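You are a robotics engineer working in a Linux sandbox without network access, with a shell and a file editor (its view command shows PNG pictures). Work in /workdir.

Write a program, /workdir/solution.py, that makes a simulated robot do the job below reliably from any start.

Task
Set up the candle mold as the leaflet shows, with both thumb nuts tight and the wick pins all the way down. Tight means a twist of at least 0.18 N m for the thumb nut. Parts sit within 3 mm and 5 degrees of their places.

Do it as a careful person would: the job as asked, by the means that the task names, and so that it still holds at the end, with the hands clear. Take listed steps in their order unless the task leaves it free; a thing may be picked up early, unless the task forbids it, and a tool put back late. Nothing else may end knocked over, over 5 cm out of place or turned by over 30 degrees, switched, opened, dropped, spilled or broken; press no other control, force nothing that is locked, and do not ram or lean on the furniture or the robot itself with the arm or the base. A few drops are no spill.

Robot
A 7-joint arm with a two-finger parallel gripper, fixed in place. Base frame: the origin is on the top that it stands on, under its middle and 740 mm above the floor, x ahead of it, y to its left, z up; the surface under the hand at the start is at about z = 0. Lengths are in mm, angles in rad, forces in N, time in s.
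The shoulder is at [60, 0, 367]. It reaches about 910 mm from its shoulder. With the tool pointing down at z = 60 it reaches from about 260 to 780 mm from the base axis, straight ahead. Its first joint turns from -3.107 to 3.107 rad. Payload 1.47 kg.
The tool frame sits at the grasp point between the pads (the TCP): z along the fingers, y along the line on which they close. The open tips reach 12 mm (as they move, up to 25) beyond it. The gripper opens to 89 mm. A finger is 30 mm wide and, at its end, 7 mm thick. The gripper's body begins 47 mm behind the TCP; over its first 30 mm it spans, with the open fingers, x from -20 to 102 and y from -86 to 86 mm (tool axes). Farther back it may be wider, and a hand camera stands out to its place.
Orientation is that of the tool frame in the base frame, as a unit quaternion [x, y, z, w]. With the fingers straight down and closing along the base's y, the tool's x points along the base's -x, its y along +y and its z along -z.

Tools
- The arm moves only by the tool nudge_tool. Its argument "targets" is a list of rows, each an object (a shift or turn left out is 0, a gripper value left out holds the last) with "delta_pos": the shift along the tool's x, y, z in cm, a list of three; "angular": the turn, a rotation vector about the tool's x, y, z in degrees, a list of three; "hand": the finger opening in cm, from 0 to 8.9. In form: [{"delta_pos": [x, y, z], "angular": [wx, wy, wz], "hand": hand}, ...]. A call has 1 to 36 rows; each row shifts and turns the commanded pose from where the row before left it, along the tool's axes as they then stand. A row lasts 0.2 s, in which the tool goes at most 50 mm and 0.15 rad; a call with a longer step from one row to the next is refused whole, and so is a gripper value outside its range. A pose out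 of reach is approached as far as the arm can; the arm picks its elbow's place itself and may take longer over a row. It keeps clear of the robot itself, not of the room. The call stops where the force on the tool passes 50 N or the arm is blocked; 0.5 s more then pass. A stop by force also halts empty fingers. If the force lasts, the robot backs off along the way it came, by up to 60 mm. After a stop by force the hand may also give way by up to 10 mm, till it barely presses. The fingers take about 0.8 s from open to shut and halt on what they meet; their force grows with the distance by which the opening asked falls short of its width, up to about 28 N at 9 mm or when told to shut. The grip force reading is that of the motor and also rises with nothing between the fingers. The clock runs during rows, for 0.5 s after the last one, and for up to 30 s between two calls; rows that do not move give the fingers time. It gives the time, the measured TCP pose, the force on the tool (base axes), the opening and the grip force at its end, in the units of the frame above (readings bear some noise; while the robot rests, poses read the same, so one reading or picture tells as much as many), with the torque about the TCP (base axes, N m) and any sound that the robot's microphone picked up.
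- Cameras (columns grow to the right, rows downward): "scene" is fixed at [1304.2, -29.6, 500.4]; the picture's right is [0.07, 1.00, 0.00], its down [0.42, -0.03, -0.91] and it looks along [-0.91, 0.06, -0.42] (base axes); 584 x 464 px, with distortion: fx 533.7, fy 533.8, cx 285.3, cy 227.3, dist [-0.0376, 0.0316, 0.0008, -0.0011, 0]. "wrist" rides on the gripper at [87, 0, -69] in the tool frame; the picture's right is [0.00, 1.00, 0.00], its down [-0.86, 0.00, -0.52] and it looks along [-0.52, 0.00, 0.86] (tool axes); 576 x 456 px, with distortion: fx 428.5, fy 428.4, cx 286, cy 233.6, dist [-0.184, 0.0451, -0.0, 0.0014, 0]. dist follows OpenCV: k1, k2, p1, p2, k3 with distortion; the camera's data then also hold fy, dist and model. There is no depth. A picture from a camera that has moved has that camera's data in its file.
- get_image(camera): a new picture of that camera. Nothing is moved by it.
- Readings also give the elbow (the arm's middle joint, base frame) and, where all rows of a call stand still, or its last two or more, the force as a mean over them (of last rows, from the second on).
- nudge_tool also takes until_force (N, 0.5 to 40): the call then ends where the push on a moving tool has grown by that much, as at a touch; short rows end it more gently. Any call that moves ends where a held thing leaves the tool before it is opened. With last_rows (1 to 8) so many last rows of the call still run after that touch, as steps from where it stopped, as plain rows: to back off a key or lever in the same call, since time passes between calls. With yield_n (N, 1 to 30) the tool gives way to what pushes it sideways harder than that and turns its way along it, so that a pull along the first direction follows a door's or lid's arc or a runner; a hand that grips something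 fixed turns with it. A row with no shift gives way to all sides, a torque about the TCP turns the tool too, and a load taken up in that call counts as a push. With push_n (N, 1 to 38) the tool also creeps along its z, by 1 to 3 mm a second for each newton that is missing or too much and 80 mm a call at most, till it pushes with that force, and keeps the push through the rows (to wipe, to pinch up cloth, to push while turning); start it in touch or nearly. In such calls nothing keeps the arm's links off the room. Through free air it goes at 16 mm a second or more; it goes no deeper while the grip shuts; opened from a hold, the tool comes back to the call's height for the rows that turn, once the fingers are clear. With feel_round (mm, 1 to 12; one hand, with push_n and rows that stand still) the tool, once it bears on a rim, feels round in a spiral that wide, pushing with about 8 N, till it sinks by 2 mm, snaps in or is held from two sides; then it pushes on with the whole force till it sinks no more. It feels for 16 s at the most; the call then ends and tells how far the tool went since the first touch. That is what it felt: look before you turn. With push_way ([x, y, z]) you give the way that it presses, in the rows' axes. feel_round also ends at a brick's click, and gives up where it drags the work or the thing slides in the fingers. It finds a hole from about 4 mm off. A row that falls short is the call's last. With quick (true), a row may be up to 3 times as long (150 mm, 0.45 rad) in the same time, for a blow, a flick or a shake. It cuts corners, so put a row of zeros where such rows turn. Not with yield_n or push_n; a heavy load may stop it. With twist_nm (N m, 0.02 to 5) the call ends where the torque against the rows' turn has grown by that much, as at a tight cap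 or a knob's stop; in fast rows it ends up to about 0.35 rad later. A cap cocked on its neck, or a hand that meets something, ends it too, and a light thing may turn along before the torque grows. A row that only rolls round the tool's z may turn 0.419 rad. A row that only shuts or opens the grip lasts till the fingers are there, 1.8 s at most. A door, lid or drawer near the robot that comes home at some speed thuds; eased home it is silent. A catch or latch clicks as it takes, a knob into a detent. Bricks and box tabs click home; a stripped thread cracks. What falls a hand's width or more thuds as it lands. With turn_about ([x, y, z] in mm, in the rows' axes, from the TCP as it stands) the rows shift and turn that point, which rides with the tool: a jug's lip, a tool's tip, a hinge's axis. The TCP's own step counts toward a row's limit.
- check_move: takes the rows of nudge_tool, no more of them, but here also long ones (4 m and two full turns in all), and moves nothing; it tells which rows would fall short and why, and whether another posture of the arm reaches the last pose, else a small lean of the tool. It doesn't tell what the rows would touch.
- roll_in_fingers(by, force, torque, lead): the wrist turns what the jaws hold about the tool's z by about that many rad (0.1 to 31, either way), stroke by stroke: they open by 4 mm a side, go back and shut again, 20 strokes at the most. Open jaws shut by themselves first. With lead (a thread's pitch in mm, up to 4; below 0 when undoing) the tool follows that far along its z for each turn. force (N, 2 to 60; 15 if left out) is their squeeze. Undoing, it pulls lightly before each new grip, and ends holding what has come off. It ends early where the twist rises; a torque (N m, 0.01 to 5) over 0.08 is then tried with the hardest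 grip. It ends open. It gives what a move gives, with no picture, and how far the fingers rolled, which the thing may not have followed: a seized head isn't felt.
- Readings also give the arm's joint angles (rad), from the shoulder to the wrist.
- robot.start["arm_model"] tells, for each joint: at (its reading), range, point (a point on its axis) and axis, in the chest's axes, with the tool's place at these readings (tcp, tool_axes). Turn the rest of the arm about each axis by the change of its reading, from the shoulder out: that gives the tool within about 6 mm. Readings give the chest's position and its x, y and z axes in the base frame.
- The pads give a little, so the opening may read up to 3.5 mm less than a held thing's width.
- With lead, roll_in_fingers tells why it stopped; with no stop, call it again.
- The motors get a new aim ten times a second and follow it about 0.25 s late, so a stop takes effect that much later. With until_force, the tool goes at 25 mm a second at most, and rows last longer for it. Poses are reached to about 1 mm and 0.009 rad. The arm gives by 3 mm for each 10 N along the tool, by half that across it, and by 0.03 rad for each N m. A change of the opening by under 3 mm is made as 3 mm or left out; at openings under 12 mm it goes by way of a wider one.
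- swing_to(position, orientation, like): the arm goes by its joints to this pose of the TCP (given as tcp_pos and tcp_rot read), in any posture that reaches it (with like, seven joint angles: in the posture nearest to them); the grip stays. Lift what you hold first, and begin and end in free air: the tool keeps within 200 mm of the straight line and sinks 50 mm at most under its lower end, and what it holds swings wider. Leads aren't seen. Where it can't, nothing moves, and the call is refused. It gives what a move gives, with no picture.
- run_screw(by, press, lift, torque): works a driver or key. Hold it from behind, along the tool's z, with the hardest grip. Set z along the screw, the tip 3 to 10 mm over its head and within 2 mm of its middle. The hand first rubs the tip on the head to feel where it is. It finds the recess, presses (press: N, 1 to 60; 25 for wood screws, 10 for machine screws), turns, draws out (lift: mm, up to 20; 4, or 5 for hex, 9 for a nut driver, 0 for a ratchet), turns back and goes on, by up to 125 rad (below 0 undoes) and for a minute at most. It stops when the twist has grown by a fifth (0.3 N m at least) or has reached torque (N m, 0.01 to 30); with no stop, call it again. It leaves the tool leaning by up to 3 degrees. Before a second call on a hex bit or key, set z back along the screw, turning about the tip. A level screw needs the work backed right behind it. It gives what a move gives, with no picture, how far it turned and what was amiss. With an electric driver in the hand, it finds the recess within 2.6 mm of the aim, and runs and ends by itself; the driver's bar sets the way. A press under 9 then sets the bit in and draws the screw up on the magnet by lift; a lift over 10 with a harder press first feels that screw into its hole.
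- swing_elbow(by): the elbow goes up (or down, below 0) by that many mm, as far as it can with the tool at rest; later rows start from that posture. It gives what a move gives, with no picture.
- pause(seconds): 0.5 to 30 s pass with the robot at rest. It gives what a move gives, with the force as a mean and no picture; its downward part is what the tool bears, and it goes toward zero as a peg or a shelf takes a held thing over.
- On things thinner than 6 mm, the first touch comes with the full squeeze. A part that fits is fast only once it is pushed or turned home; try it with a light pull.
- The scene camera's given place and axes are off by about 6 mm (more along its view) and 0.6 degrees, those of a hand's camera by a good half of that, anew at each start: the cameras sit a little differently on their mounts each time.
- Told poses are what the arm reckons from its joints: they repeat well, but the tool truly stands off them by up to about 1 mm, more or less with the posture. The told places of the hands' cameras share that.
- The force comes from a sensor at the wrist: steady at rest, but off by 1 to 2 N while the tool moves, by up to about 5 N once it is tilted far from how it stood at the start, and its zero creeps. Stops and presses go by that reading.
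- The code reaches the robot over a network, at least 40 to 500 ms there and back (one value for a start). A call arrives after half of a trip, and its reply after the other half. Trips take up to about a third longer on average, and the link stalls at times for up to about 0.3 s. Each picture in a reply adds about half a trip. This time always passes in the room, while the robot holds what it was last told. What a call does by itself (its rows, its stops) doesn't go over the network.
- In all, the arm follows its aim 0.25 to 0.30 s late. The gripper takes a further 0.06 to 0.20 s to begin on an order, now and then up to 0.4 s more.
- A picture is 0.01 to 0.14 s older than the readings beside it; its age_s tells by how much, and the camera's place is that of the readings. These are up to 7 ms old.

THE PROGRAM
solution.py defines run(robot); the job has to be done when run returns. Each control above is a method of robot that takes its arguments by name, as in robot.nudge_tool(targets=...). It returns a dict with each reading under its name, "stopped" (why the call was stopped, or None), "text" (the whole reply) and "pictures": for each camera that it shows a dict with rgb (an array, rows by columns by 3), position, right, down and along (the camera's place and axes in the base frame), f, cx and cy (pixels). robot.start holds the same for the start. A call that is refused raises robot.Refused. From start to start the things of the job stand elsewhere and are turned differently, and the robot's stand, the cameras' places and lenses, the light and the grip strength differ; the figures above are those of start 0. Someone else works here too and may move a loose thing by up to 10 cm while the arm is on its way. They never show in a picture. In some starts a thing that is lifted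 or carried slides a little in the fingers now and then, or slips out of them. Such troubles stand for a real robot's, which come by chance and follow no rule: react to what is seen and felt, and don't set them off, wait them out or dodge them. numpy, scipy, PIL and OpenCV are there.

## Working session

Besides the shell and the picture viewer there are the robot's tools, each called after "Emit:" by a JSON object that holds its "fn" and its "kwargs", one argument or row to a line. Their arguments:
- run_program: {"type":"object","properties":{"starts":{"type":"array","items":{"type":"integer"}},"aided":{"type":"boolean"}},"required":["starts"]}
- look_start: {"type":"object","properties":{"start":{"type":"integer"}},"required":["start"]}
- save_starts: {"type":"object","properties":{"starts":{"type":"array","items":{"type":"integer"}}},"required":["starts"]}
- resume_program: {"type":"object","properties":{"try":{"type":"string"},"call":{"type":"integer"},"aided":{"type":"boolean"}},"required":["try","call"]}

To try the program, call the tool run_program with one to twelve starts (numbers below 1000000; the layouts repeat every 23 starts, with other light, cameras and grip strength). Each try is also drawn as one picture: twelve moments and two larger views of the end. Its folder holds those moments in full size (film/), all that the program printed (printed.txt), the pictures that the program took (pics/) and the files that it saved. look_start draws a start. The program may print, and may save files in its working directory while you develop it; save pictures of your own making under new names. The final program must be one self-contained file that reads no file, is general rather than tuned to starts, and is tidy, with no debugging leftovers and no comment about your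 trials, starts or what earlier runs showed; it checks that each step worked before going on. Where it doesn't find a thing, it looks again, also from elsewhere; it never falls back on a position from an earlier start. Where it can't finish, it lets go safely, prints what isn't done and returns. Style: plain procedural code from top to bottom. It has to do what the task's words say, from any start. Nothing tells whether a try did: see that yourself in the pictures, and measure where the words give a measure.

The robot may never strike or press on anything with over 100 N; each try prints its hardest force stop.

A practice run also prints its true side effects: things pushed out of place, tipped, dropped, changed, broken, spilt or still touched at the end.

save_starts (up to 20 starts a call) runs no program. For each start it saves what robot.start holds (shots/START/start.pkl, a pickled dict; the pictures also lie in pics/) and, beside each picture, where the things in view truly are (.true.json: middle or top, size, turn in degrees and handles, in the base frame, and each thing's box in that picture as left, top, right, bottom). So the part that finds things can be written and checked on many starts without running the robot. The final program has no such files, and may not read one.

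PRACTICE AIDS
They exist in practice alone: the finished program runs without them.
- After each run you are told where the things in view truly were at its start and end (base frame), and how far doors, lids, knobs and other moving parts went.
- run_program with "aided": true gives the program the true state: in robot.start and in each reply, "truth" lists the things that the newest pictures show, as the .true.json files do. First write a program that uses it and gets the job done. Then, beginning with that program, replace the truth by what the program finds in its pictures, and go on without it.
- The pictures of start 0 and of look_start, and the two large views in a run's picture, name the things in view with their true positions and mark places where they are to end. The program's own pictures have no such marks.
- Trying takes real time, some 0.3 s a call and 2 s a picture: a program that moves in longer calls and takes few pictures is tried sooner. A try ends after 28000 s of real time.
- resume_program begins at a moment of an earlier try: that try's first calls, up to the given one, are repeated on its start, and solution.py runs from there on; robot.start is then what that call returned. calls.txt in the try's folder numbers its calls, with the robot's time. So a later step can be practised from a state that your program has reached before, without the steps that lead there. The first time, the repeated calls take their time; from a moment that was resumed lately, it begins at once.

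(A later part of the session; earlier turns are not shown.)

```bash
cd /workdir && cat src/a_head.py src/b_vision.py
```

```text
"""Sets up the candle mold: three tubes, the wick bridge, two thumb nuts, three wick pins.

Lengths are in mm and angles in rad. A pose is a 4 x 4 matrix. A part's frame lies in
the middle of its top with z up; the mold's frame lies on the bench under the square
plug, with x towards the hexagonal plug.
"""
import itertools
import re

import cv2
import numpy as np
from scipy.ndimage import gaussian_filter1d, maximum_filter
from scipy.optimize import least_squares
from scipy.spatial.transform import Rotation

# The parts: number of sides (0 if round), half width between the fingers, height.
SIDES = {"round tube": 0, "square tube": 4, "hexagonal tube": 6, "bridge": 2, "nut": 0, "pin": 0}
HALF = {"round tube": 25.0, "square tube": 23.5, "hexagonal tube": 24.5,
        "bridge": 13.0, "nut": 13.5, "pin": 8.0}
HEIGHT = {"round tube": 66.0, "square tube": 66.0, "hexagonal tube": 66.0,
          "bridge": 14.0, "nut": 15.0, "pin": 105.0}
TUBE_WALL = 2.55
# What shows from above of a part that lies: half length and half width of a patch, and its height over the axis.
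PATCH = {"round tube": (33, 15, 20), "square tube": (33, 23.5, 23.5), "hexagonal tube": (33, 14, 24.5),
         "nut": (7.5, 12, 0), "pin": (13, 8, 0)}
LIFTS = (0, 8, 16, 26, 40)
BRIDGE_HALF_LENGTH = 140.0
NUT_DISC, NUT_HUB_RADIUS = 10.0, 8.2
PIN_HEAD, PIN_SHAFT = 26.0, 3.5
PIN_PROFILE = ((5.6, 0.0), (8.0, -4.0), (8.0, -22.0), (4.5, -26.0))
PIN_SHAFT_GLINT = 1.3
PIN_TOP_IN_BLOCK, BLOCK_TOP = 111.0, 41.0

# The mold.
TUBES = {"round tube": -72.0, "square tube": 0.0, "hexagonal tube": 72.0}
STUDS = (-125.0, 125.0)
BRIDGE_HOLES = {-125.0: 3.4, -72.0: 2.3, 0.0: 2.3, 72.0: 2.3, 125.0: 3.4}
PLATE = (144.4, 42.0, 16.0)
PLUG_TOP = 29.2
STUD_TOP = 104.0
BRIDGE_TOP = 96.0
CLEAR_HEIGHT = 136.0
LEAFLET_WIDTH, LEAFLET_HEIGHT, LEAFLET_LEAN = 420.0, 300.0, 0.4
# Besides the bench, a dropped part may stand on the mold: the height and half width of each such floor.
FLOORS = {"nut": ((PLATE[2], PLATE[1]), (BRIDGE_TOP, 13.0)), "bridge": ((82.0, 40.0), (STUD_TOP, 15.0))}
# After so many seconds the search for a lost part is given up.
PATIENCE = 3600.0

# The nuts: thread pitch, widest reading on two flats, first turn, and from there the way and angle to the bridge.
PITCH, NUT_ON_FLATS, FIRST_TURN, NUT_TRAVEL, NUT_RUN = 1.0, 25.4, 2.8, 5.6, 34.4
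# The twist that a nut is given and the least that counts as tight, in N m.
TWIST, TIGHT = 0.28, 0.21

# The robot.
SHOULDER = np.array([60.0, 0.0, 367.0])
WRIST_BEHIND, WRIST_ASIDE, WRIST_RADIUS, FULL_STRETCH = 246.7, 76.0, 60.0, 648.8
# The arm meets the robot's own mast beyond this bearing.
FAR_LEFT = 1.9
SWING_SAG = 50.0
CAMERA_PLACE = np.array([87.0, 0.0, -69.0])
CAMERA_SLANT = 0.543
STAND = np.array([[135, 212, 100], [-135, 212, 100], [-135, -140, 100], [135, -140, 100]], float)

# How deep the finger tips reach below a part's top, and how much wider than the part they open.
GRIP_DEPTH = {"round tube": 33.0, "square tube": 33.0, "hexagonal tube": 33.0,
              "bridge": 11.5, "nut": 12.5, "pin": 22.0}
PLAY = {"round tube": 14.0, "square tube": 14.0, "hexagonal tube": 14.0, "bridge": 11.0, "nut": 11.0, "pin": 14.0}
NUT_OPENING = 38.0
TILTS = (0, 0.15, -0.15, 0.3, -0.3, 0.42, -0.42, 0.54)
# For a part that has fallen over: the tilts, and how far behind the finger tips its middle is gripped.
FALLEN_TILTS = (-0.55, *TILTS, 0.8, 1.0, 1.15)
FALLEN_DEPTH = {"round tube": 12.0, "square tube": 12.0, "hexagonal tube": 12.0, "nut": 2.5, "pin": 4.5}
# For a part that is hemmed in: how far from the pads' middle it may be met, and how far it is drawn out.
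OFF_CENTRE, DRAG = 9.0, 60.0
SEARCH = ((0, 0), (1, 0), (-1, 0), (0, 1), (0, -1), (2, 0), (-2, 0), (1, 1), (-1, -1), (1, -1), (-1, 1))
PIN_SEARCH = [(2.5 * x, y) for y in (0, 2.2, -2.2) for x in (0, 1, -1, 2, -2, 3, -3)]

# Pictures are balanced so that the bench has this colour. The weights of red, green
# and blue below make a feature that falls from the inside of an outline to its outside.
BENCH_COLOUR = np.array([200.0, 150.0, 100.0])
RED = (1.0, -1.0, 0.0)
BLUE = (-1.0, 0.0, 1.0)
GREY = (-0.5, 0.0, 1.0)
YELLOW = (0.4, 0.4, -1.3)
HOLLOW = (0.0, -0.3, -0.7)
HOLE = (-0.3, -0.7, 0.0)
ANY_COLOUR = None

# How far a fit may take a part from its guessed pose: shifts, then turns, in its own axes.
STANDING = np.array([30.0, 30.0, 0.01, 1e-4, 1e-4, 0.5])
CLOSE_BY = np.array([30.0, 30.0, 1.5, 1e-4, 1e-4, 0.5])
GRIPPED = np.array([3.0, 3.0, 0.2, 1e-4, 1e-4, 0.02])
ON_STUD = np.array([0.5, 0.5, 8.0, 1e-4, 1e-4, 1e-4])
LYING = np.array([8.0, 30.0, 30.0, 0.5, 0.2, 0.02])
SLID = np.array([8.0, 1.0, 8.0, 0.002, 0.1, 0.002])
MIN_FIT = {"round tube": 0.76, "square tube": 0.7, "hexagonal tube": 0.76, "bridge": 0.55, "nut": 0.7, "pin": 0.62}
MIN_FIT_LYING = {"round tube": 0.62, "square tube": 0.62, "hexagonal tube": 0.62, "nut": 0.55, "pin": 0.42}


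# ---------------------------------------------------------------- geometry

def frame(position=(0, 0, 0), turn=(0, 0, 0)):
    pose = np.eye(4)
    pose[:3, :3] = Rotation.from_rotvec(turn).as_matrix()
    pose[:3, 3] = position
    return pose


def level(x, y, z, yaw=0.0):
    return frame((x, y, z), (0, 0, yaw))


def raised(pose, by):
    return frame((0, 0, by)) @ pose


def carry(pose, points):
    return np.asarray(points, float) @ pose[:3, :3].T + pose[:3, 3]


def between(first, second):
    """The second pose in the frame of the first."""
    return np.linalg.inv(first) @ second


def turn_of(pose):
    return Rotation.from_matrix(pose[:3, :3]).as_rotvec()


def heading(pose):
    return np.arctan2(-pose[0, 1], pose[1, 1])


def wrapped(angle, period=2 * np.pi):
    return (angle + period / 2) % period - period / 2


def apart(first, second):
    return np.linalg.norm(first[:2, 3] - second[:2, 3])


def ring(sides, half, z, x=0.0, steps=40):
    """Corners of a circle, or of a polygon that has flats towards +y and -y."""
    count = sides or steps
    radius = half / np.cos(np.pi / count) if sides else half
    angles = np.pi / 2 + (np.arange(count) + 0.5) * 2 * np.pi / count
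    return np.c_[x + radius * np.cos(angles), radius * np.sin(angles), np.full(count, z)]


def rectangle(half_x, half_y, z):
    return np.array([[half_x, half_y, z], [-half_x, half_y, z],
                     [-half_x, -half_y, z], [half_x, -half_y, z]])


def upright(pose):
    return pose[2, 2] > 0.8


def lying(pose):
    return abs(pose[2, 2]) <= 0.8


def turned_over(kind, pose):
    return pose @ frame((0, 0, -HEIGHT[kind]), (0, np.pi, 0))


def middle_of(kind, pose):
    """The middle of the part's body; for a pin, of its head."""
    return carry(pose, (0, 0, -(PIN_HEAD if kind == "pin" else HEIGHT[kind]) / 2))


def laid(kind, middle, yaw, pitch=0.0):
    """The pose of a part that lies on its side, with its top towards yaw and raised by pitch."""
    centred = level(*-middle_of(kind, np.eye(4)), np.pi / 6 if SIDES[kind] == 6 else 0.0)
    return level(*middle, yaw) @ frame(turn=(0, np.pi / 2 - pitch, 0)) @ centred


def corners_of(kind):
    half = HALF[kind]
    top = rectangle(BRIDGE_HALF_LENGTH, half, 0) if kind == "bridge" else ring(SIDES[kind], half, 0, steps=16)
    return np.vstack([top, top - (0, 0, HEIGHT[kind])])


def width_in(kind, grip):
    """The part's width between the pads; the grip is the tool's pose in the part's frame."""
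    on_shaft = kind == "pin" and carry(grip, (0, 0, finger_reach(0)))[2] < -PIN_HEAD - 14
    return PIN_SHAFT if on_shaft else np.ptp(corners_of(kind) @ grip[:3, 1])


def alike(kind, pose):
    """The poses in which the part stands the same."""
    count = 1 if lying(pose) else SIDES[kind] or 24
    return [pose @ level(0, 0, 0, 2 * np.pi * index / count) for index in range(count)]


def turned_like(kind, pose, other):
    """Of the poses in which the part stands the same, the one that is turned most like the other."""
    turn = heading(between(pose, other))
    return pose @ level(0, 0, 0, turn - wrapped(turn, 2 * np.pi / SIDES[kind]) if SIDES[kind] else turn)


def finger_reach(opening):
    """How far the finger tips stand beyond the TCP; they swing on 55 mm links."""
    return np.sqrt(55.0 ** 2 - (opening / 2 - 9.0) ** 2) - 30.0


def hand_boxes(opening):
    """The hand as boxes (lowest corner, highest corner) in the tool frame, fingers first."""
    tip, inner = finger_reach(opening), opening / 2
    knuckle, bend = 53.5 - 0.11 * opening, 59 + 0.1 * opening
    boxes = []
    for half_x, thickness, far, near in ((15, 7.5, 0, 13), (15, 16, 13, 46), (18, 0.56 * knuckle, 46, 53),
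                                         (18, 0.82 * knuckle, 53, bend), (15, knuckle, bend, 105)):
        boxes.append([[-half_x, inner, tip - near], [half_x, inner + thickness, tip - far]])
        boxes.append([[-half_x, -inner - thickness, tip - near], [half_x, -inner, tip - far]])
    boxes += [[[-24, -53, -77], [24, 53, -47]], [[-40, -53, -150], [40, 53, -77]],
              [[-48, -55, -300], [48, 55, -150]], [[66, -18, -100], [112, 18, -47]],
              [[24, -8, -135], [90, 8, -80]]]
    return np.array(boxes, float)


# ---------------------------------------------------------------- pictures

def balanced(rgb):
    """The picture with its colour cast and brightness evened out against the bench."""
    image = rgb.astype(np.float32)
    pixels = image[::4, ::4].reshape(-1, 3) + 1
    warmth = np.log(pixels[:, :2] / pixels[:, 1:])
    wooden = pixels[(warmth[:, 0] > 0.08) & (warmth[:, 0] < 0.48) & (warmth[:, 1] > 0.24)
                    & (warmth[:, 1] < 0.75) & (pixels[:, 0] > 70)]
    if len(wooden) < 300:
        return image
    lighter = wooden[wooden[:, 1] >= np.percentile(wooden[:, 1], 30)]
    return image * (BENCH_COLOUR / np.median(lighter, axis=0)).astype(np.float32)


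def make_view(picture):
    pose = frame(picture["position"])
    axes = np.array([picture["right"], picture["down"], picture["along"]], float).T
    pose[:3, :3] = Rotation.from_matrix(axes).as_matrix()
    return {"image": balanced(picture["rgb"]), "told": pose, "pose": pose, "fingers": None,
            "focal": np.array([picture["f"], picture.get("fy", picture["f"])]),
            "middle": np.array([picture["cx"], picture["cy"]]),
            "lens": np.array(picture.get("dist", np.zeros(5)), float)}


def project(view, points):
    """Pixels of base-frame points; what lies far outside the view lands off the picture."""
    local = (points - view["pose"][:3, 3]) @ view["pose"][:3, :3]
    depth = np.maximum(local[..., 2], 1.0)
    x, y = local[..., 0] / depth, local[..., 1] / depth
    k1, k2, p1, p2, k3 = view["lens"]
    square = np.minimum(x * x + y * y, 1.7)
    gain = 1 + square * (k1 + square * (k2 + square * k3))
    bent = np.stack([x * gain + 2 * p1 * x * y * (square < 1.7) + p2 * (square + 2 * np.minimum(x * x, 1.7)),
                     y * gain + 2 * p2 * x * y * (square < 1.7) + p1 * (square + 2 * np.minimum(y * y, 1.7))], -1)
    return bent * view["focal"] + view["middle"]


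def sample(view, pixels, border=cv2.BORDER_REPLICATE):
    pixels = np.clip(pixels, -1000, 5000).astype(np.float32)
    return cv2.remap(view["image"], pixels[..., 0], pixels[..., 1], cv2.INTER_LINEAR,
                     borderMode=border, borderValue=tuple(BENCH_COLOUR))


def visible(view, points):
    """Which points are inside the picture and not behind a finger."""
    pixels = project(view, points)
    size = np.array(view["image"].shape[1::-1])
    seen = ((pixels > 4) & (pixels < size - 5)).all(axis=1)
    if view["fingers"] is not None:
        to_tool = np.linalg.inv(view["tool"])
        eye = carry(to_tool, view["pose"][:3, 3])
        rays = carry(to_tool, points) - eye + 1e-9
        cuts = (view["fingers"][:, :, None] - eye) / rays
        enter, leave = cuts.min(axis=1).max(axis=2), cuts.max(axis=1).min(axis=2)
        seen &= ~((enter < leave) & (enter < 1)).any(axis=0)
    return seen


def plan_view(view, centre, reach, z, step):
    """The picture laid onto the level plane at z, and each cell's place on that plane."""
    ticks = np.arange(-reach, reach + step / 2, step)
    x, y = np.meshgrid(centre[0] + ticks, centre[1] + ticks)
    cells = np.stack([x, y, np.full_like(x, z)], -1)
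    return sample(view, project(view, cells), cv2.BORDER_CONSTANT), cells


def log_ratio(image, first, second):
    return np.log((image[..., first] + 6) / (image[..., second] + 6))


def ramp(values, low, high):
    return np.clip((values - low) / (high - low), 0, 1).astype(np.float32)


def stencil(outlines, yaw, step, filled=True):
    """A kernel that takes the mean over these outlines, turned by yaw."""
    turned = [carry(level(0, 0, 0, yaw), outline)[:, :2] / step for outline in outlines]
    half = int(max(np.linalg.norm(outline, axis=1).max() for outline in turned)) + 2
    kernel = np.zeros((2 * half + 1, 2 * half + 1), np.uint8)
    corners = [np.round((outline + half) * 16).astype(np.int32) for outline in turned]
    if filled:
        cv2.fillPoly(kernel, corners, 255, cv2.LINE_AA, 4)
    else:
        cv2.polylines(kernel, corners, True, 255, 1, cv2.LINE_AA, 4)
    return kernel.astype(np.float32) / kernel.sum()


def mean_over(feature, outlines, yaw, step, filled=True):
    return cv2.filter2D(feature, -1, stencil(outlines, yaw, step, filled))


def peaks(scores, yaws, cells, floor, count, spacing):
    """Level poses at the highest peaks of score maps, which are one for each yaw."""
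    scores = np.array(scores)
    best = scores.max(axis=0)
    rows, columns = np.nonzero((best == maximum_filter(best, spacing)) & (best > floor))
    order = np.argsort(-best[rows, columns])[:count]
    return [level(*cells[row, column], yaws[scores[:, row, column].argmax()])
            for row, column in zip(rows[order], columns[order])]


# ---------------------------------------------------------------- fitting outlines

def silhouette(corners, eye):
    """The corners of a convex body that form its outline as seen from the eye."""
    ahead = corners.mean(axis=0) - eye
    axes = np.linalg.svd(ahead[None])[2]
    local = (corners - eye) @ axes.T
    flat = (1000 * local[:, 1:] / local[:, :1]).astype(np.float32)
    return corners[cv2.convexHull(flat, returnPoints=False).ravel()]


def closed(corners, colour):
    """An outline: the starts and ends of its stretches, a point inside, its colour."""
    return corners, np.roll(corners, -1, axis=0), corners.mean(axis=0), colour


def plate_outline(eye):
    """The edges of the plate's top that face away from the eye."""
    starts, ends, inside, colour = closed(rectangle(*PLATE), BLUE)
    middles = (starts + ends) / 2
    far = ((middles - inside) * (eye - middles)).sum(axis=1) < 0
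    return starts[far], ends[far], inside, colour


def prism_outline(sides, half, high, low, eye):
    """The edges of a prism or cylinder between two heights that show from its side."""
    top, bottom = ring(sides, half, high), ring(sides, half, low)
    middles = (top + np.roll(top, -1, axis=0)) / 2
    facing = ((eye - middles) * middles)[:, :2].sum(axis=1) > 0
< truncated lines 353-360 >
...de):
    """A nut is a disc with a hub under it; the disc hides the hub from above."""
    below, low = eye[2] < -NUT_DISC, -HEIGHT["nut"]
    outlines = [closed(ring(0, 3.0, low if below else 0, 0, 20), HOLE)]
    for radius, top, bottom in [(HALF["nut"], 0, -NUT_DISC), (NUT_HUB_RADIUS, -NUT_DISC, low)][:1 + below]:
        outlines.append(prism_outline(0, radius, top, bottom, eye) if on_its_side
                        else closed(ring(0, radius, bottom if below else top), ANY_COLOUR))
    return outlines


def outlines_of(kind, eye, on_its_side):
    """What shows of a part, in its own frame."""
    if kind == "mold":
        outlines = [plate_outline(eye)]
        for tube, x in TUBES.items():
            half = HALF[tube] - 3.0
            corners = np.vstack([ring(SIDES[tube], half, PLATE[2], x),
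                                 ring(SIDES[tube], half, PLUG_TOP - 3.6, x),
                                 ring(SIDES[tube], half - 1.9, PLUG_TOP, x)])
            outlines.append(closed(silhouette(corners, eye), RED))
        return outlines
    half = HALF[kind]
    if kind in TUBES and on_its_side:
        return [prism_outline(SIDES[kind], half, 0, -HEIGHT[kind], eye)]
    if kind in TUBES:
        return [closed(ring(SIDES[kind], half - TUBE_WALL, 0), HOLLOW),
                closed(ring(SIDES[kind], half, 0), GREY)]
    if kind == "bridge":
        return [closed(rectangle(BRIDGE_HALF_LENGTH, half, 0), ANY_COLOUR)] + [
            closed(ring(0, radius, 0, x, 16), HOLE) for x, radius in BRIDGE_HOLES.items()]
    if kind == "nut":
        return nut_outlines(eye, on_its_side)
    rings = [ring(0, radius, z) for radius, z in PIN_PROFILE]
    head = silhouette(np.vstack(rings), eye)
    if np.linalg.norm(eye) < 150:
        return [closed(head, ANY_COLOUR), closed(rings[0], ANY_COLOUR)]
    if on_its_side:
        shaft = np.vstack([ring(0, PIN_SHAFT_GLINT, z, steps=6) for z in (-PIN_HEAD - 2, 4 - HEIGHT[kind])])
        return [closed(head, YELLOW), closed(silhouette(shaft, eye), GREY)]
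    return [closed(head, YELLOW)]


def find_edges(view, kind, pose, reach):
    """Looks across the part's expected outline for the real one, up to reach pixels away.

    Returns the outline's visible points, their normals and found pixels in the picture,
    whether an edge was found at each, and the share of the outline that is visible.
    """
    eye = carry(np.linalg.inv(pose), view["pose"][:3, 3])
    spacing = 3 * np.linalg.norm(eye) / view["focal"][0]
    offsets = np.arange(-reach - 1.5, reach + 1.6, 0.25)
    parts, total = [], 0
    for starts, ends, inside, colour in outlines_of(kind, eye, lying(pose)):
        counts = np.maximum(1, np.linalg.norm(ends - starts, axis=1) // spacing).astype(int)
        along = np.repeat(ends - starts, counts, axis=0)
        shares = np.concatenate([(np.arange(count) + 0.5) / count for count in counts] + [[]])
        points = np.repeat(starts, counts, axis=0) + along * shares[:, None]
        total += len(points)
        seen = visible(view, carry(pose, points))
        if not seen.any():
            continue
        points, along = points[seen], along[seen]
        pixels = project(view, carry(pose, points))
        tangents = project(view, carry(pose, points + 1e-3 * along)) - pixels
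        tangents /= np.linalg.norm(tangents, axis=1, keepdims=True) + 1e-12
        outward = project(view, carry(pose, points + 1e-3 * (points - inside))) - pixels
        normals = tangents[:, ::-1] * [1, -1]
        normals *= np.sign((normals * outward).sum(axis=1, keepdims=True))
        lines = pixels[:, None] + offsets[:, None] * normals[:, None]
        profiles = sum(sample(view, lines + side * tangents[:, None]) for side in (-0.8, 0, 0.8)) / 3
        slopes = -4 * gaussian_filter1d(profiles, 2.5, axis=1, order=1, mode="nearest")
        if colour is ANY_COLOUR or kind in TUBES and reach * spacing < 3:
            fall = np.linalg.norm(slopes, axis=2) / 1.5
        else:
            fall = slopes @ np.array(colour)
        crests = (fall[:, 1:-1] >= fall[:, :-2]) & (fall[:, 1:-1] > fall[:, 2:]) & (abs(offsets[1:-1]) <= reach)
        at = (fall[:, 1:-1] * crests).argmax(axis=1) + 1
        before, top, after = (fall[np.arange(len(at)), at + shift] for shift in (-1, 0, 1))
        shift = offsets[at] + 0.125 * np.clip((after - before) / (2 * top - before - after + 1e-6), -1, 1)
        found = (top > 3.5) & (abs(offsets[at]) <= reach)
        parts.append((points, normals, pixels + shift[:, None] * normals, found))
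    if not parts:
        return np.zeros((0, 3)), np.zeros((0, 2)), np.zeros((0, 2)), np.zeros(0, bool), 0.0
    points, normals, pixels, found = (np.concatenate(column) for column in zip(*parts))
    return points, normals, pixels, found, len(points) / total


def misfit(view, pose, edges):
    points, normals, pixels = edges[:3]
    return ((project(view, carry(pose, points)) - pixels) * normals).sum(axis=1)


def softened(residuals, scale):
    """Residuals whose squares grow only slowly beyond the scale, so that strays count little."""
    return np.sign(residuals) * np.sqrt(np.log1p((residuals / scale) ** 2))


def fit_part(views, kind, guess, slack, reaches):
    """The pose at which the part's outline lies on the edges in the views.

    Also returns the share of the visible outline that fits, and the share that is visible.
    """
    def posed(scaled):
        return guess @ frame(*np.split(scaled * slack, 2))

    scaled = np.zeros(6)
    for reach in reaches:
        edges = [find_edges(view, kind, posed(scaled), reach) for view in views]
        found, shown = np.concatenate([edge[3] for edge in edges]), np.mean([edge[4] for edge in edges])
        if found.sum() < 12:
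            return guess, 0.0, shown

        def errors(scaled):
            return np.concatenate([misfit(view, posed(scaled), edge) for view, edge in zip(views, edges)])

        scaled = least_squares(lambda trial: np.r_[softened(errors(trial)[found], reach / 3), trial],
                               scaled, method="lm", xtol=1e-4, ftol=1e-4).x
    return posed(scaled), np.mean(found & (abs(errors(scaled)) < 0.9)), shown


# ---------------------------------------------------------------- finding things

def guess_mold(view, centre, reach):
    """Where three red plugs stand in a row on a blue plate."""
    step = 3.0
    plan, cells = plan_view(view, centre, reach, 23.0, step)
    red = ramp(log_ratio(plan, 0, 1), 0.5, 0.75)
    blue = ramp(log_ratio(plan, 2, 0), -0.25, 0.0)
    plugs = [ring(0, 19, 0, x) for x in TUBES.values()]
    plate = [rectangle(135, 33, 0)]
    yaws = np.radians(np.arange(0, 180, 4))
    scores = [(mean_over(red, plugs, yaw, step) - mean_over(red, plate, yaw, step, False))
              * mean_over(blue, plate, yaw, step, False) for yaw in yaws]
    return [raised(pose, -23.0) for pose in peaks(scores, yaws, cells, 0.15, 1, 25)]


def guess_tubes(view, kind, centre, reach, top):
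    """Where a thin grey rim of this shape shows."""
    step = 1.25
    plan, cells = plan_view(view, centre, reach, top, step)
    shape = cv2.getStructuringElement(cv2.MORPH_ELLIPSE, (7, 7))
    rims = ramp(cv2.morphologyEx(plan @ np.float32(GREY), cv2.MORPH_TOPHAT, shape), 4, 25)
    dark = ramp(plan[..., 2], 130, 70)
    sides, half = SIDES[kind], HALF[kind]
    yaws = np.radians(np.arange(0, 360 / sides, 5)) if sides else [0.0]
    inside = mean_over(dark, [ring(0, 15, 0)], 0, step)
    scores = [inside * mean_over(rims, [ring(sides, half - TUBE_WALL / 2, 0)], yaw, step, False)
              for yaw in yaws]
    return peaks(scores, yaws, cells, 0.25, 3, 25)


def guess_bridge(view, centre, reach, top):
    """Where dark dots on brown wood are spaced like the bridge's holes."""
    step = 1.0
    plan, cells = plan_view(view, centre, reach + BRIDGE_HALF_LENGTH, top, step)
    around = np.dstack([mean_over(plan[..., channel], [ring(0, 7, 0)], 0, step, False) for channel in range(3)])
    closing = cv2.morphologyEx(plan[..., 0], cv2.MORPH_CLOSE, np.ones((11, 11), np.uint8))
    darkness = 1 - cv2.GaussianBlur(plan[..., 0], (0, 0), 0.9) / (np.minimum(around[..., 0], closing) + 5)
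    brown = (abs(log_ratio(around, 0, 1) - 0.34) < 0.18) & (abs(log_ratio(around, 1, 2) - 0.25) < 0.22)
    dots = np.array([pose[:2, 3] for pose in peaks([darkness * brown], [0.0], cells, 0.33, 40, 11)])
    holes = np.array(list(BRIDGE_HOLES))
    guesses = []
    for first, second in itertools.combinations(dots, 2):
        length = np.linalg.norm(second - first)
        along = (second - first) / length
        for one, other in itertools.combinations(holes, 2):
            if abs(length - (other - one)) < 2 + 0.015 * length:
                middle = (first + second) / 2 - along * (one + other) / 2
                gaps = np.linalg.norm((middle + holes[:, None] * along)[:, None] - dots, axis=2).min(axis=1)
                if (gaps < 3).sum() >= 3:
                    guesses.append((np.minimum(gaps, 5).sum(), *middle, np.arctan2(along[1], along[0])))
    return [level(x, y, top, yaw) for _, x, y, yaw in sorted(guesses)[:1]]


def yellowness(image):
    return ramp(log_ratio(image, 1, 2), 0.62, 0.85) * ramp(log_ratio(image, 0, 1), 0.75, 0.6)


def guess_nuts(view, centre, reach, top):
    """Where a dark dot shows in a disc that is yellow or glares."""
    step = 1.0
    plan, cells = plan_view(view, centre, reach, top, step)
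    face = [ring(0, 6.5, 0), ring(0, 9.5, 0)]
    brass = np.maximum(yellowness(plan), ramp(plan[..., 1], 170, 200))
    middle = mean_over(plan[..., 1], [ring(0, 1.5, 0)], 0, step)
    darkness = 1 - middle / (mean_over(plan[..., 1], face, 0, step, False) + 1)
    return peaks([mean_over(brass, face, 0, step, False) ** 2 * darkness], [0.0], cells, 0.08, 10, 15)


def guess_pins(view, centre, reach, top):
    """Where a yellow spot as large as a pin's head shows."""
    step, depth = 1.25, PIN_HEAD / 2
    plan, cells = plan_view(view, centre, reach, top - depth, step)
    score = cv2.GaussianBlur(mean_over(yellowness(plan), [ring(0, HALF["pin"] + 2, 0)], 0, step), (0, 0), 2)
    return [raised(pose, depth) for pose in peaks([score], [0.0], cells, 0.3, 8, 11)]


def find_standing(view, kind, centre, reach, floor):
    """The parts of a kind that stand at the floor's height within reach of the centre, as (quality, kind, pose)."""
    top = PIN_TOP_IN_BLOCK if kind == "pin" else floor + HEIGHT[kind]
    if kind in TUBES:
        guesses = guess_tubes(view, kind, centre, reach, top)
    else:
        guesses = {"bridge": guess_bridge, "nut": guess_nuts, "pin": guess_pins}[kind](view, centre, reach, top)
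    found = []
    for guess in guesses:
        scale = view["focal"][0] / np.linalg.norm(guess[:3, 3] - view["pose"][:3, 3])
        widest = max(2.5, (2 if kind in TUBES else 4) * scale)
        pose, fitting, shown = fit_part([view], kind, guess, STANDING, (widest, (widest + 2) / 2, 2))
        if fitting > MIN_FIT[kind] and shown > 0.5:
            found.append((fitting ** 3 * shown * min(scale, 2) ** 0.5, kind, pose))
    return found


def greyness(image):
    blue = log_ratio(image, 2, 0)
    return ramp(blue, -0.45, -0.25) * ramp(blue, 0.2, 0.1)


def along_shaft(views, head):
    """The pose of a lying pin with its head here and its shaft where a thin grey line leads away."""
    poses = [laid("pin", head, yaw, pitch) for yaw in np.radians(np.arange(0, 360, 2))
             for pitch in np.arange(-0.5, 0.8, 0.07)[::3 - len(views)] if 90 * np.sin(pitch) < head[2] + 3]
    lines = np.array([(0, y, z) for y in (0, -4, 4) for z in range(-30, -94, -4)], float)
    points = np.array([carry(pose, lines) for pose in poses])
    score = 0
    for view in views:
        middle, left, right = np.split(log_ratio(sample(view, project(view, points)), 2, 0), 3, axis=1)
        score = score + np.clip(np.minimum(abs(middle - left), abs(middle - right)), 0, 0.2).mean(axis=1)
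    return poses[np.argmax(score)]


def find_lying(views, kind, centre, reach, lifts, count):
    """The ways in which a part may lie near the centre, lifted off the bench by so much, as (quality, pose)."""
    length, width, above = PATCH[kind]
    step, yaws, found = width / 6, np.radians(np.arange(0, 180, 6)), []
    for lift in lifts:
        plans = [plan_view(view, centre, reach, HALF[kind] + lift + above, step) for view in views]
        patch = sum((greyness if kind in TUBES else yellowness)(plan) for plan, _ in plans) / len(plans)
        scores = [mean_over(patch, [rectangle(length - step, width - step, 0)], yaw, step)
                  - mean_over(patch, [rectangle(length + 2 * step, width + 2 * step, 0)], yaw, step, False)
                  for yaw in yaws]
        for peak in peaks(scores, yaws, plans[0][1], 0.25, count, 15):
            middle = peak[:3, 3] - (0, 0, above)
            guesses = [along_shaft(views, middle)] if kind == "pin" else [
                laid(kind, middle, heading(peak) + turn, pitch) for pitch in ((-0.25, 0, 0.25) if lift else (0,))
                for turn in (np.arange(0, 6, np.pi / 6) if kind == "nut" else (0,))]
            for guess in guesses:
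                pose, fitting, shown = fit_part(views, kind, guess, LYING, (7, 5, 3, 2))
                found.append((fitting * min(1, shown / 0.6), pose))
    return sorted(found, key=lambda way: -way[0])


def find_leaflet(views, mold):
    """The leaflet's pose, with x along its foot and z out of its face, and how far it may reach to either side.

    The foot is the edge of the largest white patch that faces the mold.
    """
    white = False
    for view in views:
        plan, cells = plan_view(view, mold[:2, 3], 600, 0.0, 4.0)
        white = white | (log_ratio(plan, 2, 0) > -0.25) & (plan[..., 1] > 110) & (plan[..., 1] < 245)
    white &= (abs(carry(np.linalg.inv(mold), cells)[..., :2]) > (180, 70)).any(axis=2)
    white = cv2.morphologyEx(white.astype(np.uint8), cv2.MORPH_OPEN, np.ones((5, 5), np.uint8))
    white = cv2.morphologyEx(white, cv2.MORPH_CLOSE, np.ones((7, 7), np.uint8))
    contours = cv2.findContours(white, cv2.RETR_EXTERNAL, cv2.CHAIN_APPROX_SIMPLE)[0]
    best, leaflet = 0.0, None
    for contour in contours:
        if cv2.contourArea(contour) < 1000:
            continue
        hull = cv2.approxPolyDP(cv2.convexHull(contour), 2.5, True)[:, 0]
        corners = cells[hull[:, 1], hull[:, 0]]
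        for first, second in zip(corners, np.roll(corners, -1, axis=0)):
            facing = np.cross(first - mold[:3, 3], first - second)[2]
            score = facing / np.linalg.norm((first + second) / 2 - mold[:3, 3]) ** 2
            if score > best:
                way, length = second - first, np.linalg.norm(second - first)
                pose = level(*(first + second) / 2, np.arctan2(way[1], way[0]))
                reach = length / 2 + max(0, LEAFLET_WIDTH - length) + 10
                best, leaflet = score, (pose @ frame(turn=(np.pi / 2 - LEAFLET_LEAN, 0, 0)), reach)
    return leaflet
```

```bash
cd /workdir && cat src/c_motion.py && sed -n 1,200p src/d_world.py
```

```text
# ---------------------------------------------------------------- moving

def hand_pose(position, facing, tilt=0.0):
    """The tool pointing down with its camera on the side it faces; tilt swings the fingers that way."""
    return level(*position, facing) @ frame(turn=(np.pi, 0, 0)) @ frame(turn=(0, tilt, 0))


def bearing(position):
    return np.arctan2(position[1] - SHOULDER[1], position[0] - SHOULDER[0])


def distance_out(position):
    return np.hypot(position[0] - SHOULDER[0], position[1] - SHOULDER[1])


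def spot_at(angle, distance, z=0.0):
    return np.array([SHOULDER[0] + distance * np.cos(angle), SHOULDER[1] + distance * np.sin(angle), z])


def wrist_roll(pose):
    """The last joint's angle, which is 0 with the camera on the side away from the robot."""
    return wrapped(bearing(pose[:3, 3]) - heading(pose) - np.pi)


def tilt_of(pose):
    return np.arctan2(pose[2, 0], -pose[2, 2])


def no_lower(pose, height):
    return raised(pose, max(0.0, height - pose[2, 3]))


def stretch(pose):
    """How far the wrist is from the shoulder when the tool stands at this pose."""
    arm = carry(pose, (0, 0, -WRIST_BEHIND)) - SHOULDER
    along = arm @ pose[:3, 2]
    return np.hypot(along, np.sqrt(arm @ arm - along ** 2) - WRIST_ASIDE)


def rows_along(start, poses, pace):
    rows = []
    for goal in poses:
        shift, turn = goal[:3, 3] - start[:3, 3], turn_of(between(start, goal))
        turn_pace = 0.36 if np.linalg.norm(turn[:2]) < 1e-6 and np.linalg.norm(shift) < 1e-6 else 0.13
        count = int(np.ceil(max(np.linalg.norm(shift) / pace, np.linalg.norm(turn) / turn_pace) - 1e-6))
        for index in range(count):
            axes = (start @ frame(turn=turn * index / count))[:3, :3]
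            rows.append({"delta_pos": (shift @ axes / count / 10).tolist(),
                         "angular": np.degrees(turn / count).tolist()})
        start = goal
    return rows


def note(job, reply):
    """Takes in a reply's readings."""
    job["tool"] = frame(reply["tcp_pos"], Rotation.from_quat(reply["tcp_rot"]).as_rotvec())
    job["opening"] = reply["grip_width"]
    job["reply"] = reply
    return reply


def move(job, poses, pace=35.0, rest=0, opening=None):
    """Moves through free air by way of the poses, then rests for so many rows."""
    rows = rows_along(job["aim"], poses, pace) + [{}] * rest
    if opening is not None:
        rows.insert(0, {"hand": opening / 10})
    for first in range(0, len(rows), 36):
        reply = note(job, job["robot"].nudge_tool(targets=rows[first:first + 36]))
        if reply["stopped"]:
            job["aim"] = job["tool"]
            raise RuntimeError(f"a move was stopped: {reply['stopped']}")
    job["aim"] = poses[-1]
    if np.linalg.norm(job["tool"][:3, 3] - job["aim"][:3, 3]) > 12:
        job["aim"] = job["tool"]
        raise RuntimeError("the arm fell short of its aim")


def arc(start, goal):
    """Poses on a way round the robot from one pose to another that keeps the last joint within its range."""
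    ends = [(bearing(pose[:3, 3]), distance_out(pose[:3, 3]), pose[2, 3], wrist_roll(pose), tilt_of(pose))
            for pose in (start, goal)]
    return [hand_pose(spot_at(angle, distance, z), angle - roll, tilt)
            for angle, distance, z, roll, tilt in np.linspace(*ends, 7)[1:-1]] + [goal]


def swing(job, goal):
    """Goes to the goal by the joints, into the posture with the elbow straight up, or else along an arc."""
    like = [float(angle) for angle in (bearing(goal[:3, 3]), 0, 0, 2.2, 0, 0.9, wrist_roll(goal))]
    try:
        reply = note(job, job["robot"].swing_to(position=goal[:3, 3].tolist(), like=like,
                                                orientation=Rotation.from_matrix(goal[:3, :3]).as_quat().tolist()))
    except job["robot"].Refused:
        trace("  arc", tilt_of(job["aim"]), wrist_roll(job["aim"]), "to", tilt_of(goal), wrist_roll(goal), distance_out(goal[:3, 3]), stretch(goal))
        move(job, arc(job["aim"], goal))
        return
    job["aim"] = job["tool"] if reply["stopped"] else goal
    if reply["stopped"]:
        raise RuntimeError(f"a swing was stopped: {reply['stopped']}")


def well_above(pose, height, spare):
    """The pose no lower than the height, with as much of the spare height on top as the arm reaches."""
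    poses = [no_lower(pose, height + extra) for extra in np.linspace(spare, 0, 6)]
    return next((pose for pose in poses if stretch(pose) < FULL_STRETCH - 4), poses[-1])


def travel(job, goal, height=CLEAR_HEIGHT + 30, opening=None):
    """Goes up to the height, over to the goal and down to it, and comes to rest there.

    A swing that changes the arm's posture much sags on its way, so it is made higher up.
    """
    sags = abs(job["reply"]["joint angles"][2]) > 0.45 or abs(tilt_of(goal) - tilt_of(job["aim"])) > 0.6
    start, end = (well_above(pose, height, SWING_SAG * sags) for pose in (job["aim"], goal))
    if start[2, 3] > job["aim"][2, 3] + 1:
        move(job, [start])
    swing(job, end)
    move(job, [goal], rest=3, opening=opening)


def reachable(job, goal):
    reply = job["robot"].check_move(targets=rows_along(job["aim"], [goal], 6)[:36] or [{}])
    trace("  check", reply["text"][:150])
    return not reply.get("would fall short")


def feel_towards(job, goal, force, pace):
    """Moves straight towards the goal and tells whether a touch ended the move."""
    start, way = job["aim"], goal[:3, 3] - job["aim"][:3, 3]
    rows = rows_along(start, [goal], max(pace, np.linalg.norm(way) / 35))
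    reply = note(job, job["robot"].nudge_tool(targets=rows or [{}], until_force=force))
    job["aim"] = goal
    if reply["stopped"]:
        job["aim"] = frame(way * np.dot(job["tool"][:3, 3] - start[:3, 3], way) / (way @ way + 1e-9)) @ start
    return bool(reply["stopped"])


def feel_way(job, by, force, pace=4.0):
    """Moves straight up by so much (down, below 0) and tells whether a touch ended the move."""
    return feel_towards(job, raised(job["aim"], by), force, pace)


def settle(job, goal, points, tolerance):
    """Comes at the goal anew until the points, which ride with the tool, stand over their places."""
    for attempt in range(16):
        move(job, [raised(goal, 4) @ frame(turn=(0, 0, 0.03)), goal], 8, rest=3)
        errors = (carry(job["tool"], points) - carry(goal, points))[:, :2]
        if np.linalg.norm(errors, axis=1).max() < tolerance * (1 + attempt / 12):
            return
        error = between(goal, job["tool"])
        job["aim"] = goal @ frame(error[:3, 3] / 4, turn_of(error) / 4)


def set_opening(job, opening):
    note(job, job["robot"].nudge_tool(targets=[{"hand": opening / 10}]))


def photograph(job):
    view = make_view(job["robot"].get_image(camera="wrist")["pictures"]["wrist"])
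    view["pose"] = view["told"] @ job["camera error"]
    view["tool"] = job["tool"]
    view["fingers"] = hand_boxes(job["opening"])[:8]
    return view


def viewpoint(point, distance, roll):
    """Where the tool stands to show the point: from straight above if it is far out, else with the tool upright."""
    tilt = 0.0 if roll else np.interp(distance_out(point), (350, 560), (0, CAMERA_SLANT))
    sight = np.array([-np.sin(CAMERA_SLANT), 0, np.cos(CAMERA_SLANT)])
    pose = hand_pose(point, bearing(point) - roll, tilt) @ frame(-distance * sight - CAMERA_PLACE)
    place = pose[:3, 3]
    distance = np.clip(distance_out(place), 290, 680 + 120 * tilt)
    pose[:3, 3] = spot_at(np.clip(bearing(place), -FAR_LEFT, FAR_LEFT - 0.1), distance, place[2])
    return pose


def look_at(job, point, distance, roll=0.0):
    travel(job, viewpoint(point, distance, roll))
    return photograph(job)


# ---------------------------------------------------------------- what stands where

def corrected(views, error):
    return [dict(view, pose=view["told"] @ error) for view in views]


def fit_mold(views, guess):
    """The mold's pose and the hand camera's mounting error that together explain all views.

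    Also returns the share of the mold's outline that fits.
    """
    slack = np.array([50, 50, 0.5, 3, 3, 3, 0.006, 0.006, 0.006])
    scaled = np.zeros(9)

    def unpack(scaled):
        values = scaled * slack
        error = frame(values[3:6], values[6:])
        return guess @ level(*values[:2], 0, values[2]), error, corrected(views, error)

    for reach in (32, 24, 12, 6, 3, 2):
        mold, error, moved = unpack(scaled)
        edges = [find_edges(view, "mold", mold, reach) for view in moved]
        found = np.concatenate([edge[3] for edge in edges])
        if found.sum() < 60:
            return mold, error, 0.0

        def errors(scaled):
            mold, _, moved = unpack(scaled)
            return np.concatenate([misfit(view, mold, edge) for view, edge in zip(moved, edges)])

        scaled = least_squares(lambda trial: np.r_[softened(errors(trial)[found], reach / 3), 2 * trial],
                               scaled, method="lm", xtol=1e-5, ftol=1e-5).x
    return *unpack(scaled)[:2], np.mean(found & (abs(errors(scaled)) < 1.2))


def find_mold(job):
    """Finds the mold, and learns from views all round it how the hand camera really sits."""
    hints = guess_mold(make_view(job["robot"].start["pictures"]["scene"]), (300, 150), 750)
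    spots = [pose[:3, 3] for pose in hints]
    spots += [spot_at(angle, 500) for angle in (0, 0.7, 1.4, -0.7, -1.4)]
    for spot in spots:
        views = [look_at(job, spot, 440)]
        for guess in guess_mold(views[0], spot, 350):
            middle = raised(guess, STUD_TOP + 16)[:3, 3]
            poses = [hand_pose(middle, bearing(middle) - roll) for roll in (-2.35, -0.8, 0.8, 2.35)]
            travel(job, poses[0])
            views.append(photograph(job))
            for pose in poses[1:]:
                move(job, [pose], rest=4)
                views.append(photograph(job))
            mold, error, fitting = max((fit_mold(views, pose) for pose in (guess, guess @ level(0, 0, 0, np.pi))),
                                       key=lambda result: result[2])
            trace("mold", mold[:2, 3], np.degrees(heading(mold)), error[:3, 3], turn_of(error) * 1000, fitting)
            if fitting > 0.6:
                job["mold"], job["camera error"] = mold, error
                return corrected(views, error)
    raise RuntimeError("the mold was not found")


def same_thing(kind, pose, other_kind, other):
    return (kind == other_kind or kind in TUBES and other_kind in TUBES) and apart(pose, other) < 1.8 * HALF[kind]


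def behind_leaflet(job, eye, pose):
    """Whether the pose lies behind the leaflet's foot, on a line of sight from the eye that meets the leaflet."""
    if job["leaflet"] is None:
        return False
    board, reach = job["leaflet"]
    start, end, foot = carry(np.linalg.inv(board), [eye[:3, 3], pose[:3, 3], pose[:3, 3] * (1, 1, 0)])
    return foot[2] < 0 and abs(start[0] + (end[0] - start[0]) * start[2] / (start[2] - end[2])) < reach + 10


def sightings_of(job, kind, views, centre, reach):
    """What the views show of a kind where it can stand: not behind the leaflet, and pins only in their block."""
    found = [sighting for view in views for sighting in find_standing(view, kind, centre, reach, 0.0)
             if not behind_leaflet(job, view["pose"], sighting[2])]
    if kind == "pin" and len(job["block"]) == 3:
        found = [sighting for sighting in found if any(apart(sighting[2], hole) < 12 for hole in job["block"])]
    astray = any(part["kind"] == kind and not part["placed"] and (part["pose"] is None or part["pose"][2, 3] > 25)
                 for part in job["parts"])
    for floor, half_width in FLOORS.get(kind, ()) if astray and job["block"] else ():
        found += [sighting for view in views for sighting in find_standing(view, kind, job["mold"][:2, 3], 150, floor)
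                  if (abs(between(job["mold"], sighting[2])[:2, 3]) < (PLATE[0], half_width)).all()]
    return found


def update_parts(job, views, centre, reach):
    """Matches the loose parts with what the views show round the centre; returns those that were seen."""
    loose = [part for part in job["parts"] if not part["placed"] and part is not job["held"]]
    sightings = [sighting for kind in SIDES if any(part["kind"] == kind for part in loose)
                 for sighting in sightings_of(job, kind, views, centre, reach)]
    things = [(part["kind"], part["pose"]) for part in job["parts"] if part["placed"]]
    seen, strays = [], []
    for _, kind, pose in sorted(sightings, key=lambda sighting: -sighting[0]):
        if any(same_thing(kind, pose, *thing) for thing in things):
            continue
        things.append((kind, pose))
        known = [part for part in loose if part["kind"] == kind and part["pose"] is not None
                 and upright(part["pose"]) and apart(part["pose"], pose) < 12]
        if known:
            known[0]["pose"] = turned_like(kind, pose, known[0]["pose"])
            seen.append(known[0]["name"])
        else:
            strays.append((kind, pose))
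    for kind, pose in strays:
        unseen = [part for part in loose if part["kind"] == kind and part["name"] not in seen
                  and (part["pose"] is None or apart(part["pose"], pose) < 130)]
        if unseen:
            part = min(unseen, key=lambda part: 130 if part["pose"] is None else apart(part["pose"], pose))
            part["pose"] = pose
            seen.append(part["name"])
            trace("  found", part["name"], pose[:2, 3], np.degrees(heading(pose)))
    return seen


def look_closely(job, part, middle):
    """Notes how the part lies near this spot, if close views from two sides show it there."""
    kind, part["pose"] = part["kind"], None
    points = obstacles(job, part)
    rolls = [roll for roll in (-1.2, 1.2, 0.0, -2.4, 2.4)
             if clearance(viewpoint(middle, 270, roll), hand_boxes(89), points) > 12]
    set_opening(job, 89)
    views = []
    for roll in rolls[:3]:
        views.append(look_at(job, middle, 270, roll))
        ways = [way for other in views[:-1] for way in find_lying([other, views[-1]], kind, middle, 45, LIFTS, 1)]
        quality, pose = max(ways, key=lambda way: way[0], default=(0.0, None))
        trace("  close look", len(views), part["name"], middle, quality, *([] if pose is None else [middle_of(kind, pose), pose[:3, 2]]))
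        if quality > MIN_FIT_LYING[kind]:
            part["pose"] = pose
            return


def look_for_fallen(job, part, views):
    """Takes a close look wherever the views hint at the part lying on its side."""
    kind = part["kind"]
    hints = [way for view in views for way in find_lying([view], kind, job["mold"][:2, 3], 480, [0], 4)
             if not behind_leaflet(job, view["pose"], way[1])]
    seen = [middle_of(other["kind"], other["pose"]) for other in job["parts"]
            if other["pose"] is not None and other["kind"] != "bridge"]
    looks = 0
    for quality, pose in sorted(hints, key=lambda way: -way[0]):
        middle = middle_of(kind, pose)
        if quality < 0.55 or looks == 4 or part["pose"] is not None:
            return
        if all(np.linalg.norm((middle - other)[:2]) > 22 for other in seen):
            trace("  hint", part["name"], middle, quality)
            seen.append(middle)
            looks += 1
            look_closely(job, part, middle * (1, 1, 0) + (0, 0, HALF[kind]))


def survey(job, wanted, views=()):
    """Looks over the bench round the mold, and again from other sides while a wanted part is missing."""
    set_opening(job, 89)
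    rounds = [([(-180, -140), (-180, 90), (180, 90), (180, -140)], 0.0),
              ([(330, 80), (330, -130), (0, -260), (-330, -130), (-330, 80), (0, 110)], 0.0),
              ([(-200, 100), (200, 100), (200, -160), (-200, -160)], 1.2),
              ([(-200, -160), (200, -160), (200, 100), (-200, 100)], -1.2)]
    for spots, roll in rounds:
        views = [*views, *(look_at(job, carry(job["mold"], (x, y, 0)), 470 if roll else 440, roll) for x, y in spots)]
        if job["leaflet"] is None:
            job["leaflet"] = find_leaflet(views, job["mold"])
        update_parts(job, views, job["mold"][:2, 3], 480)
        for part in wanted:
            if part["pose"] is None and part["kind"] in PATCH and (job["block"] or roll):
                look_for_fallen(job, part, views)
        if all(part["pose"] is not None for part in wanted):
            break
        views = []
    if not job["block"]:
        job["block"] = [part["pose"] for part in wanted
                        if part["kind"] == "pin" and part["pose"] is not None and upright(part["pose"])]


# ---------------------------------------------------------------- planning a grip

def walls(pose, outline):
    """Points on the upright walls from an outline down to the bench."""
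    corners = carry(pose, outline)
    rim = np.vstack([np.linspace(first, second, 1 + int(np.linalg.norm(second - first) / 5), endpoint=False)
                     for first, second in zip(corners, np.roll(corners, -1, axis=0))])
    return np.vstack([rim - (0, 0, down) for down in np.arange(0, rim[:, 2].max(), 7)])


def bounds(kind, pose):
    """A level outline round the part, at the height of its highest point."""
    corners = carry(pose, corners_of(kind))
    hull = cv2.convexHull(corners[:, :2].astype(np.float32))[:, 0]
    return np.c_[hull, np.full(len(hull), corners[:, 2].max())]


def obstacles(job, left_out):
    """Points on everything that the hand has to keep clear of, but for one part."""
    mold = job["mold"]
    points = [walls(np.eye(4), STAND), walls(mold, rectangle(*PLATE)), walls(mold, rectangle(166, 11, 6))]
    points += [walls(mold, ring(0, 3.5, STUD_TOP, x, 6)) for x in STUDS]
    points += [walls(mold, ring(0, 26, PLUG_TOP, x, 12)) for x in TUBES.values()]
```

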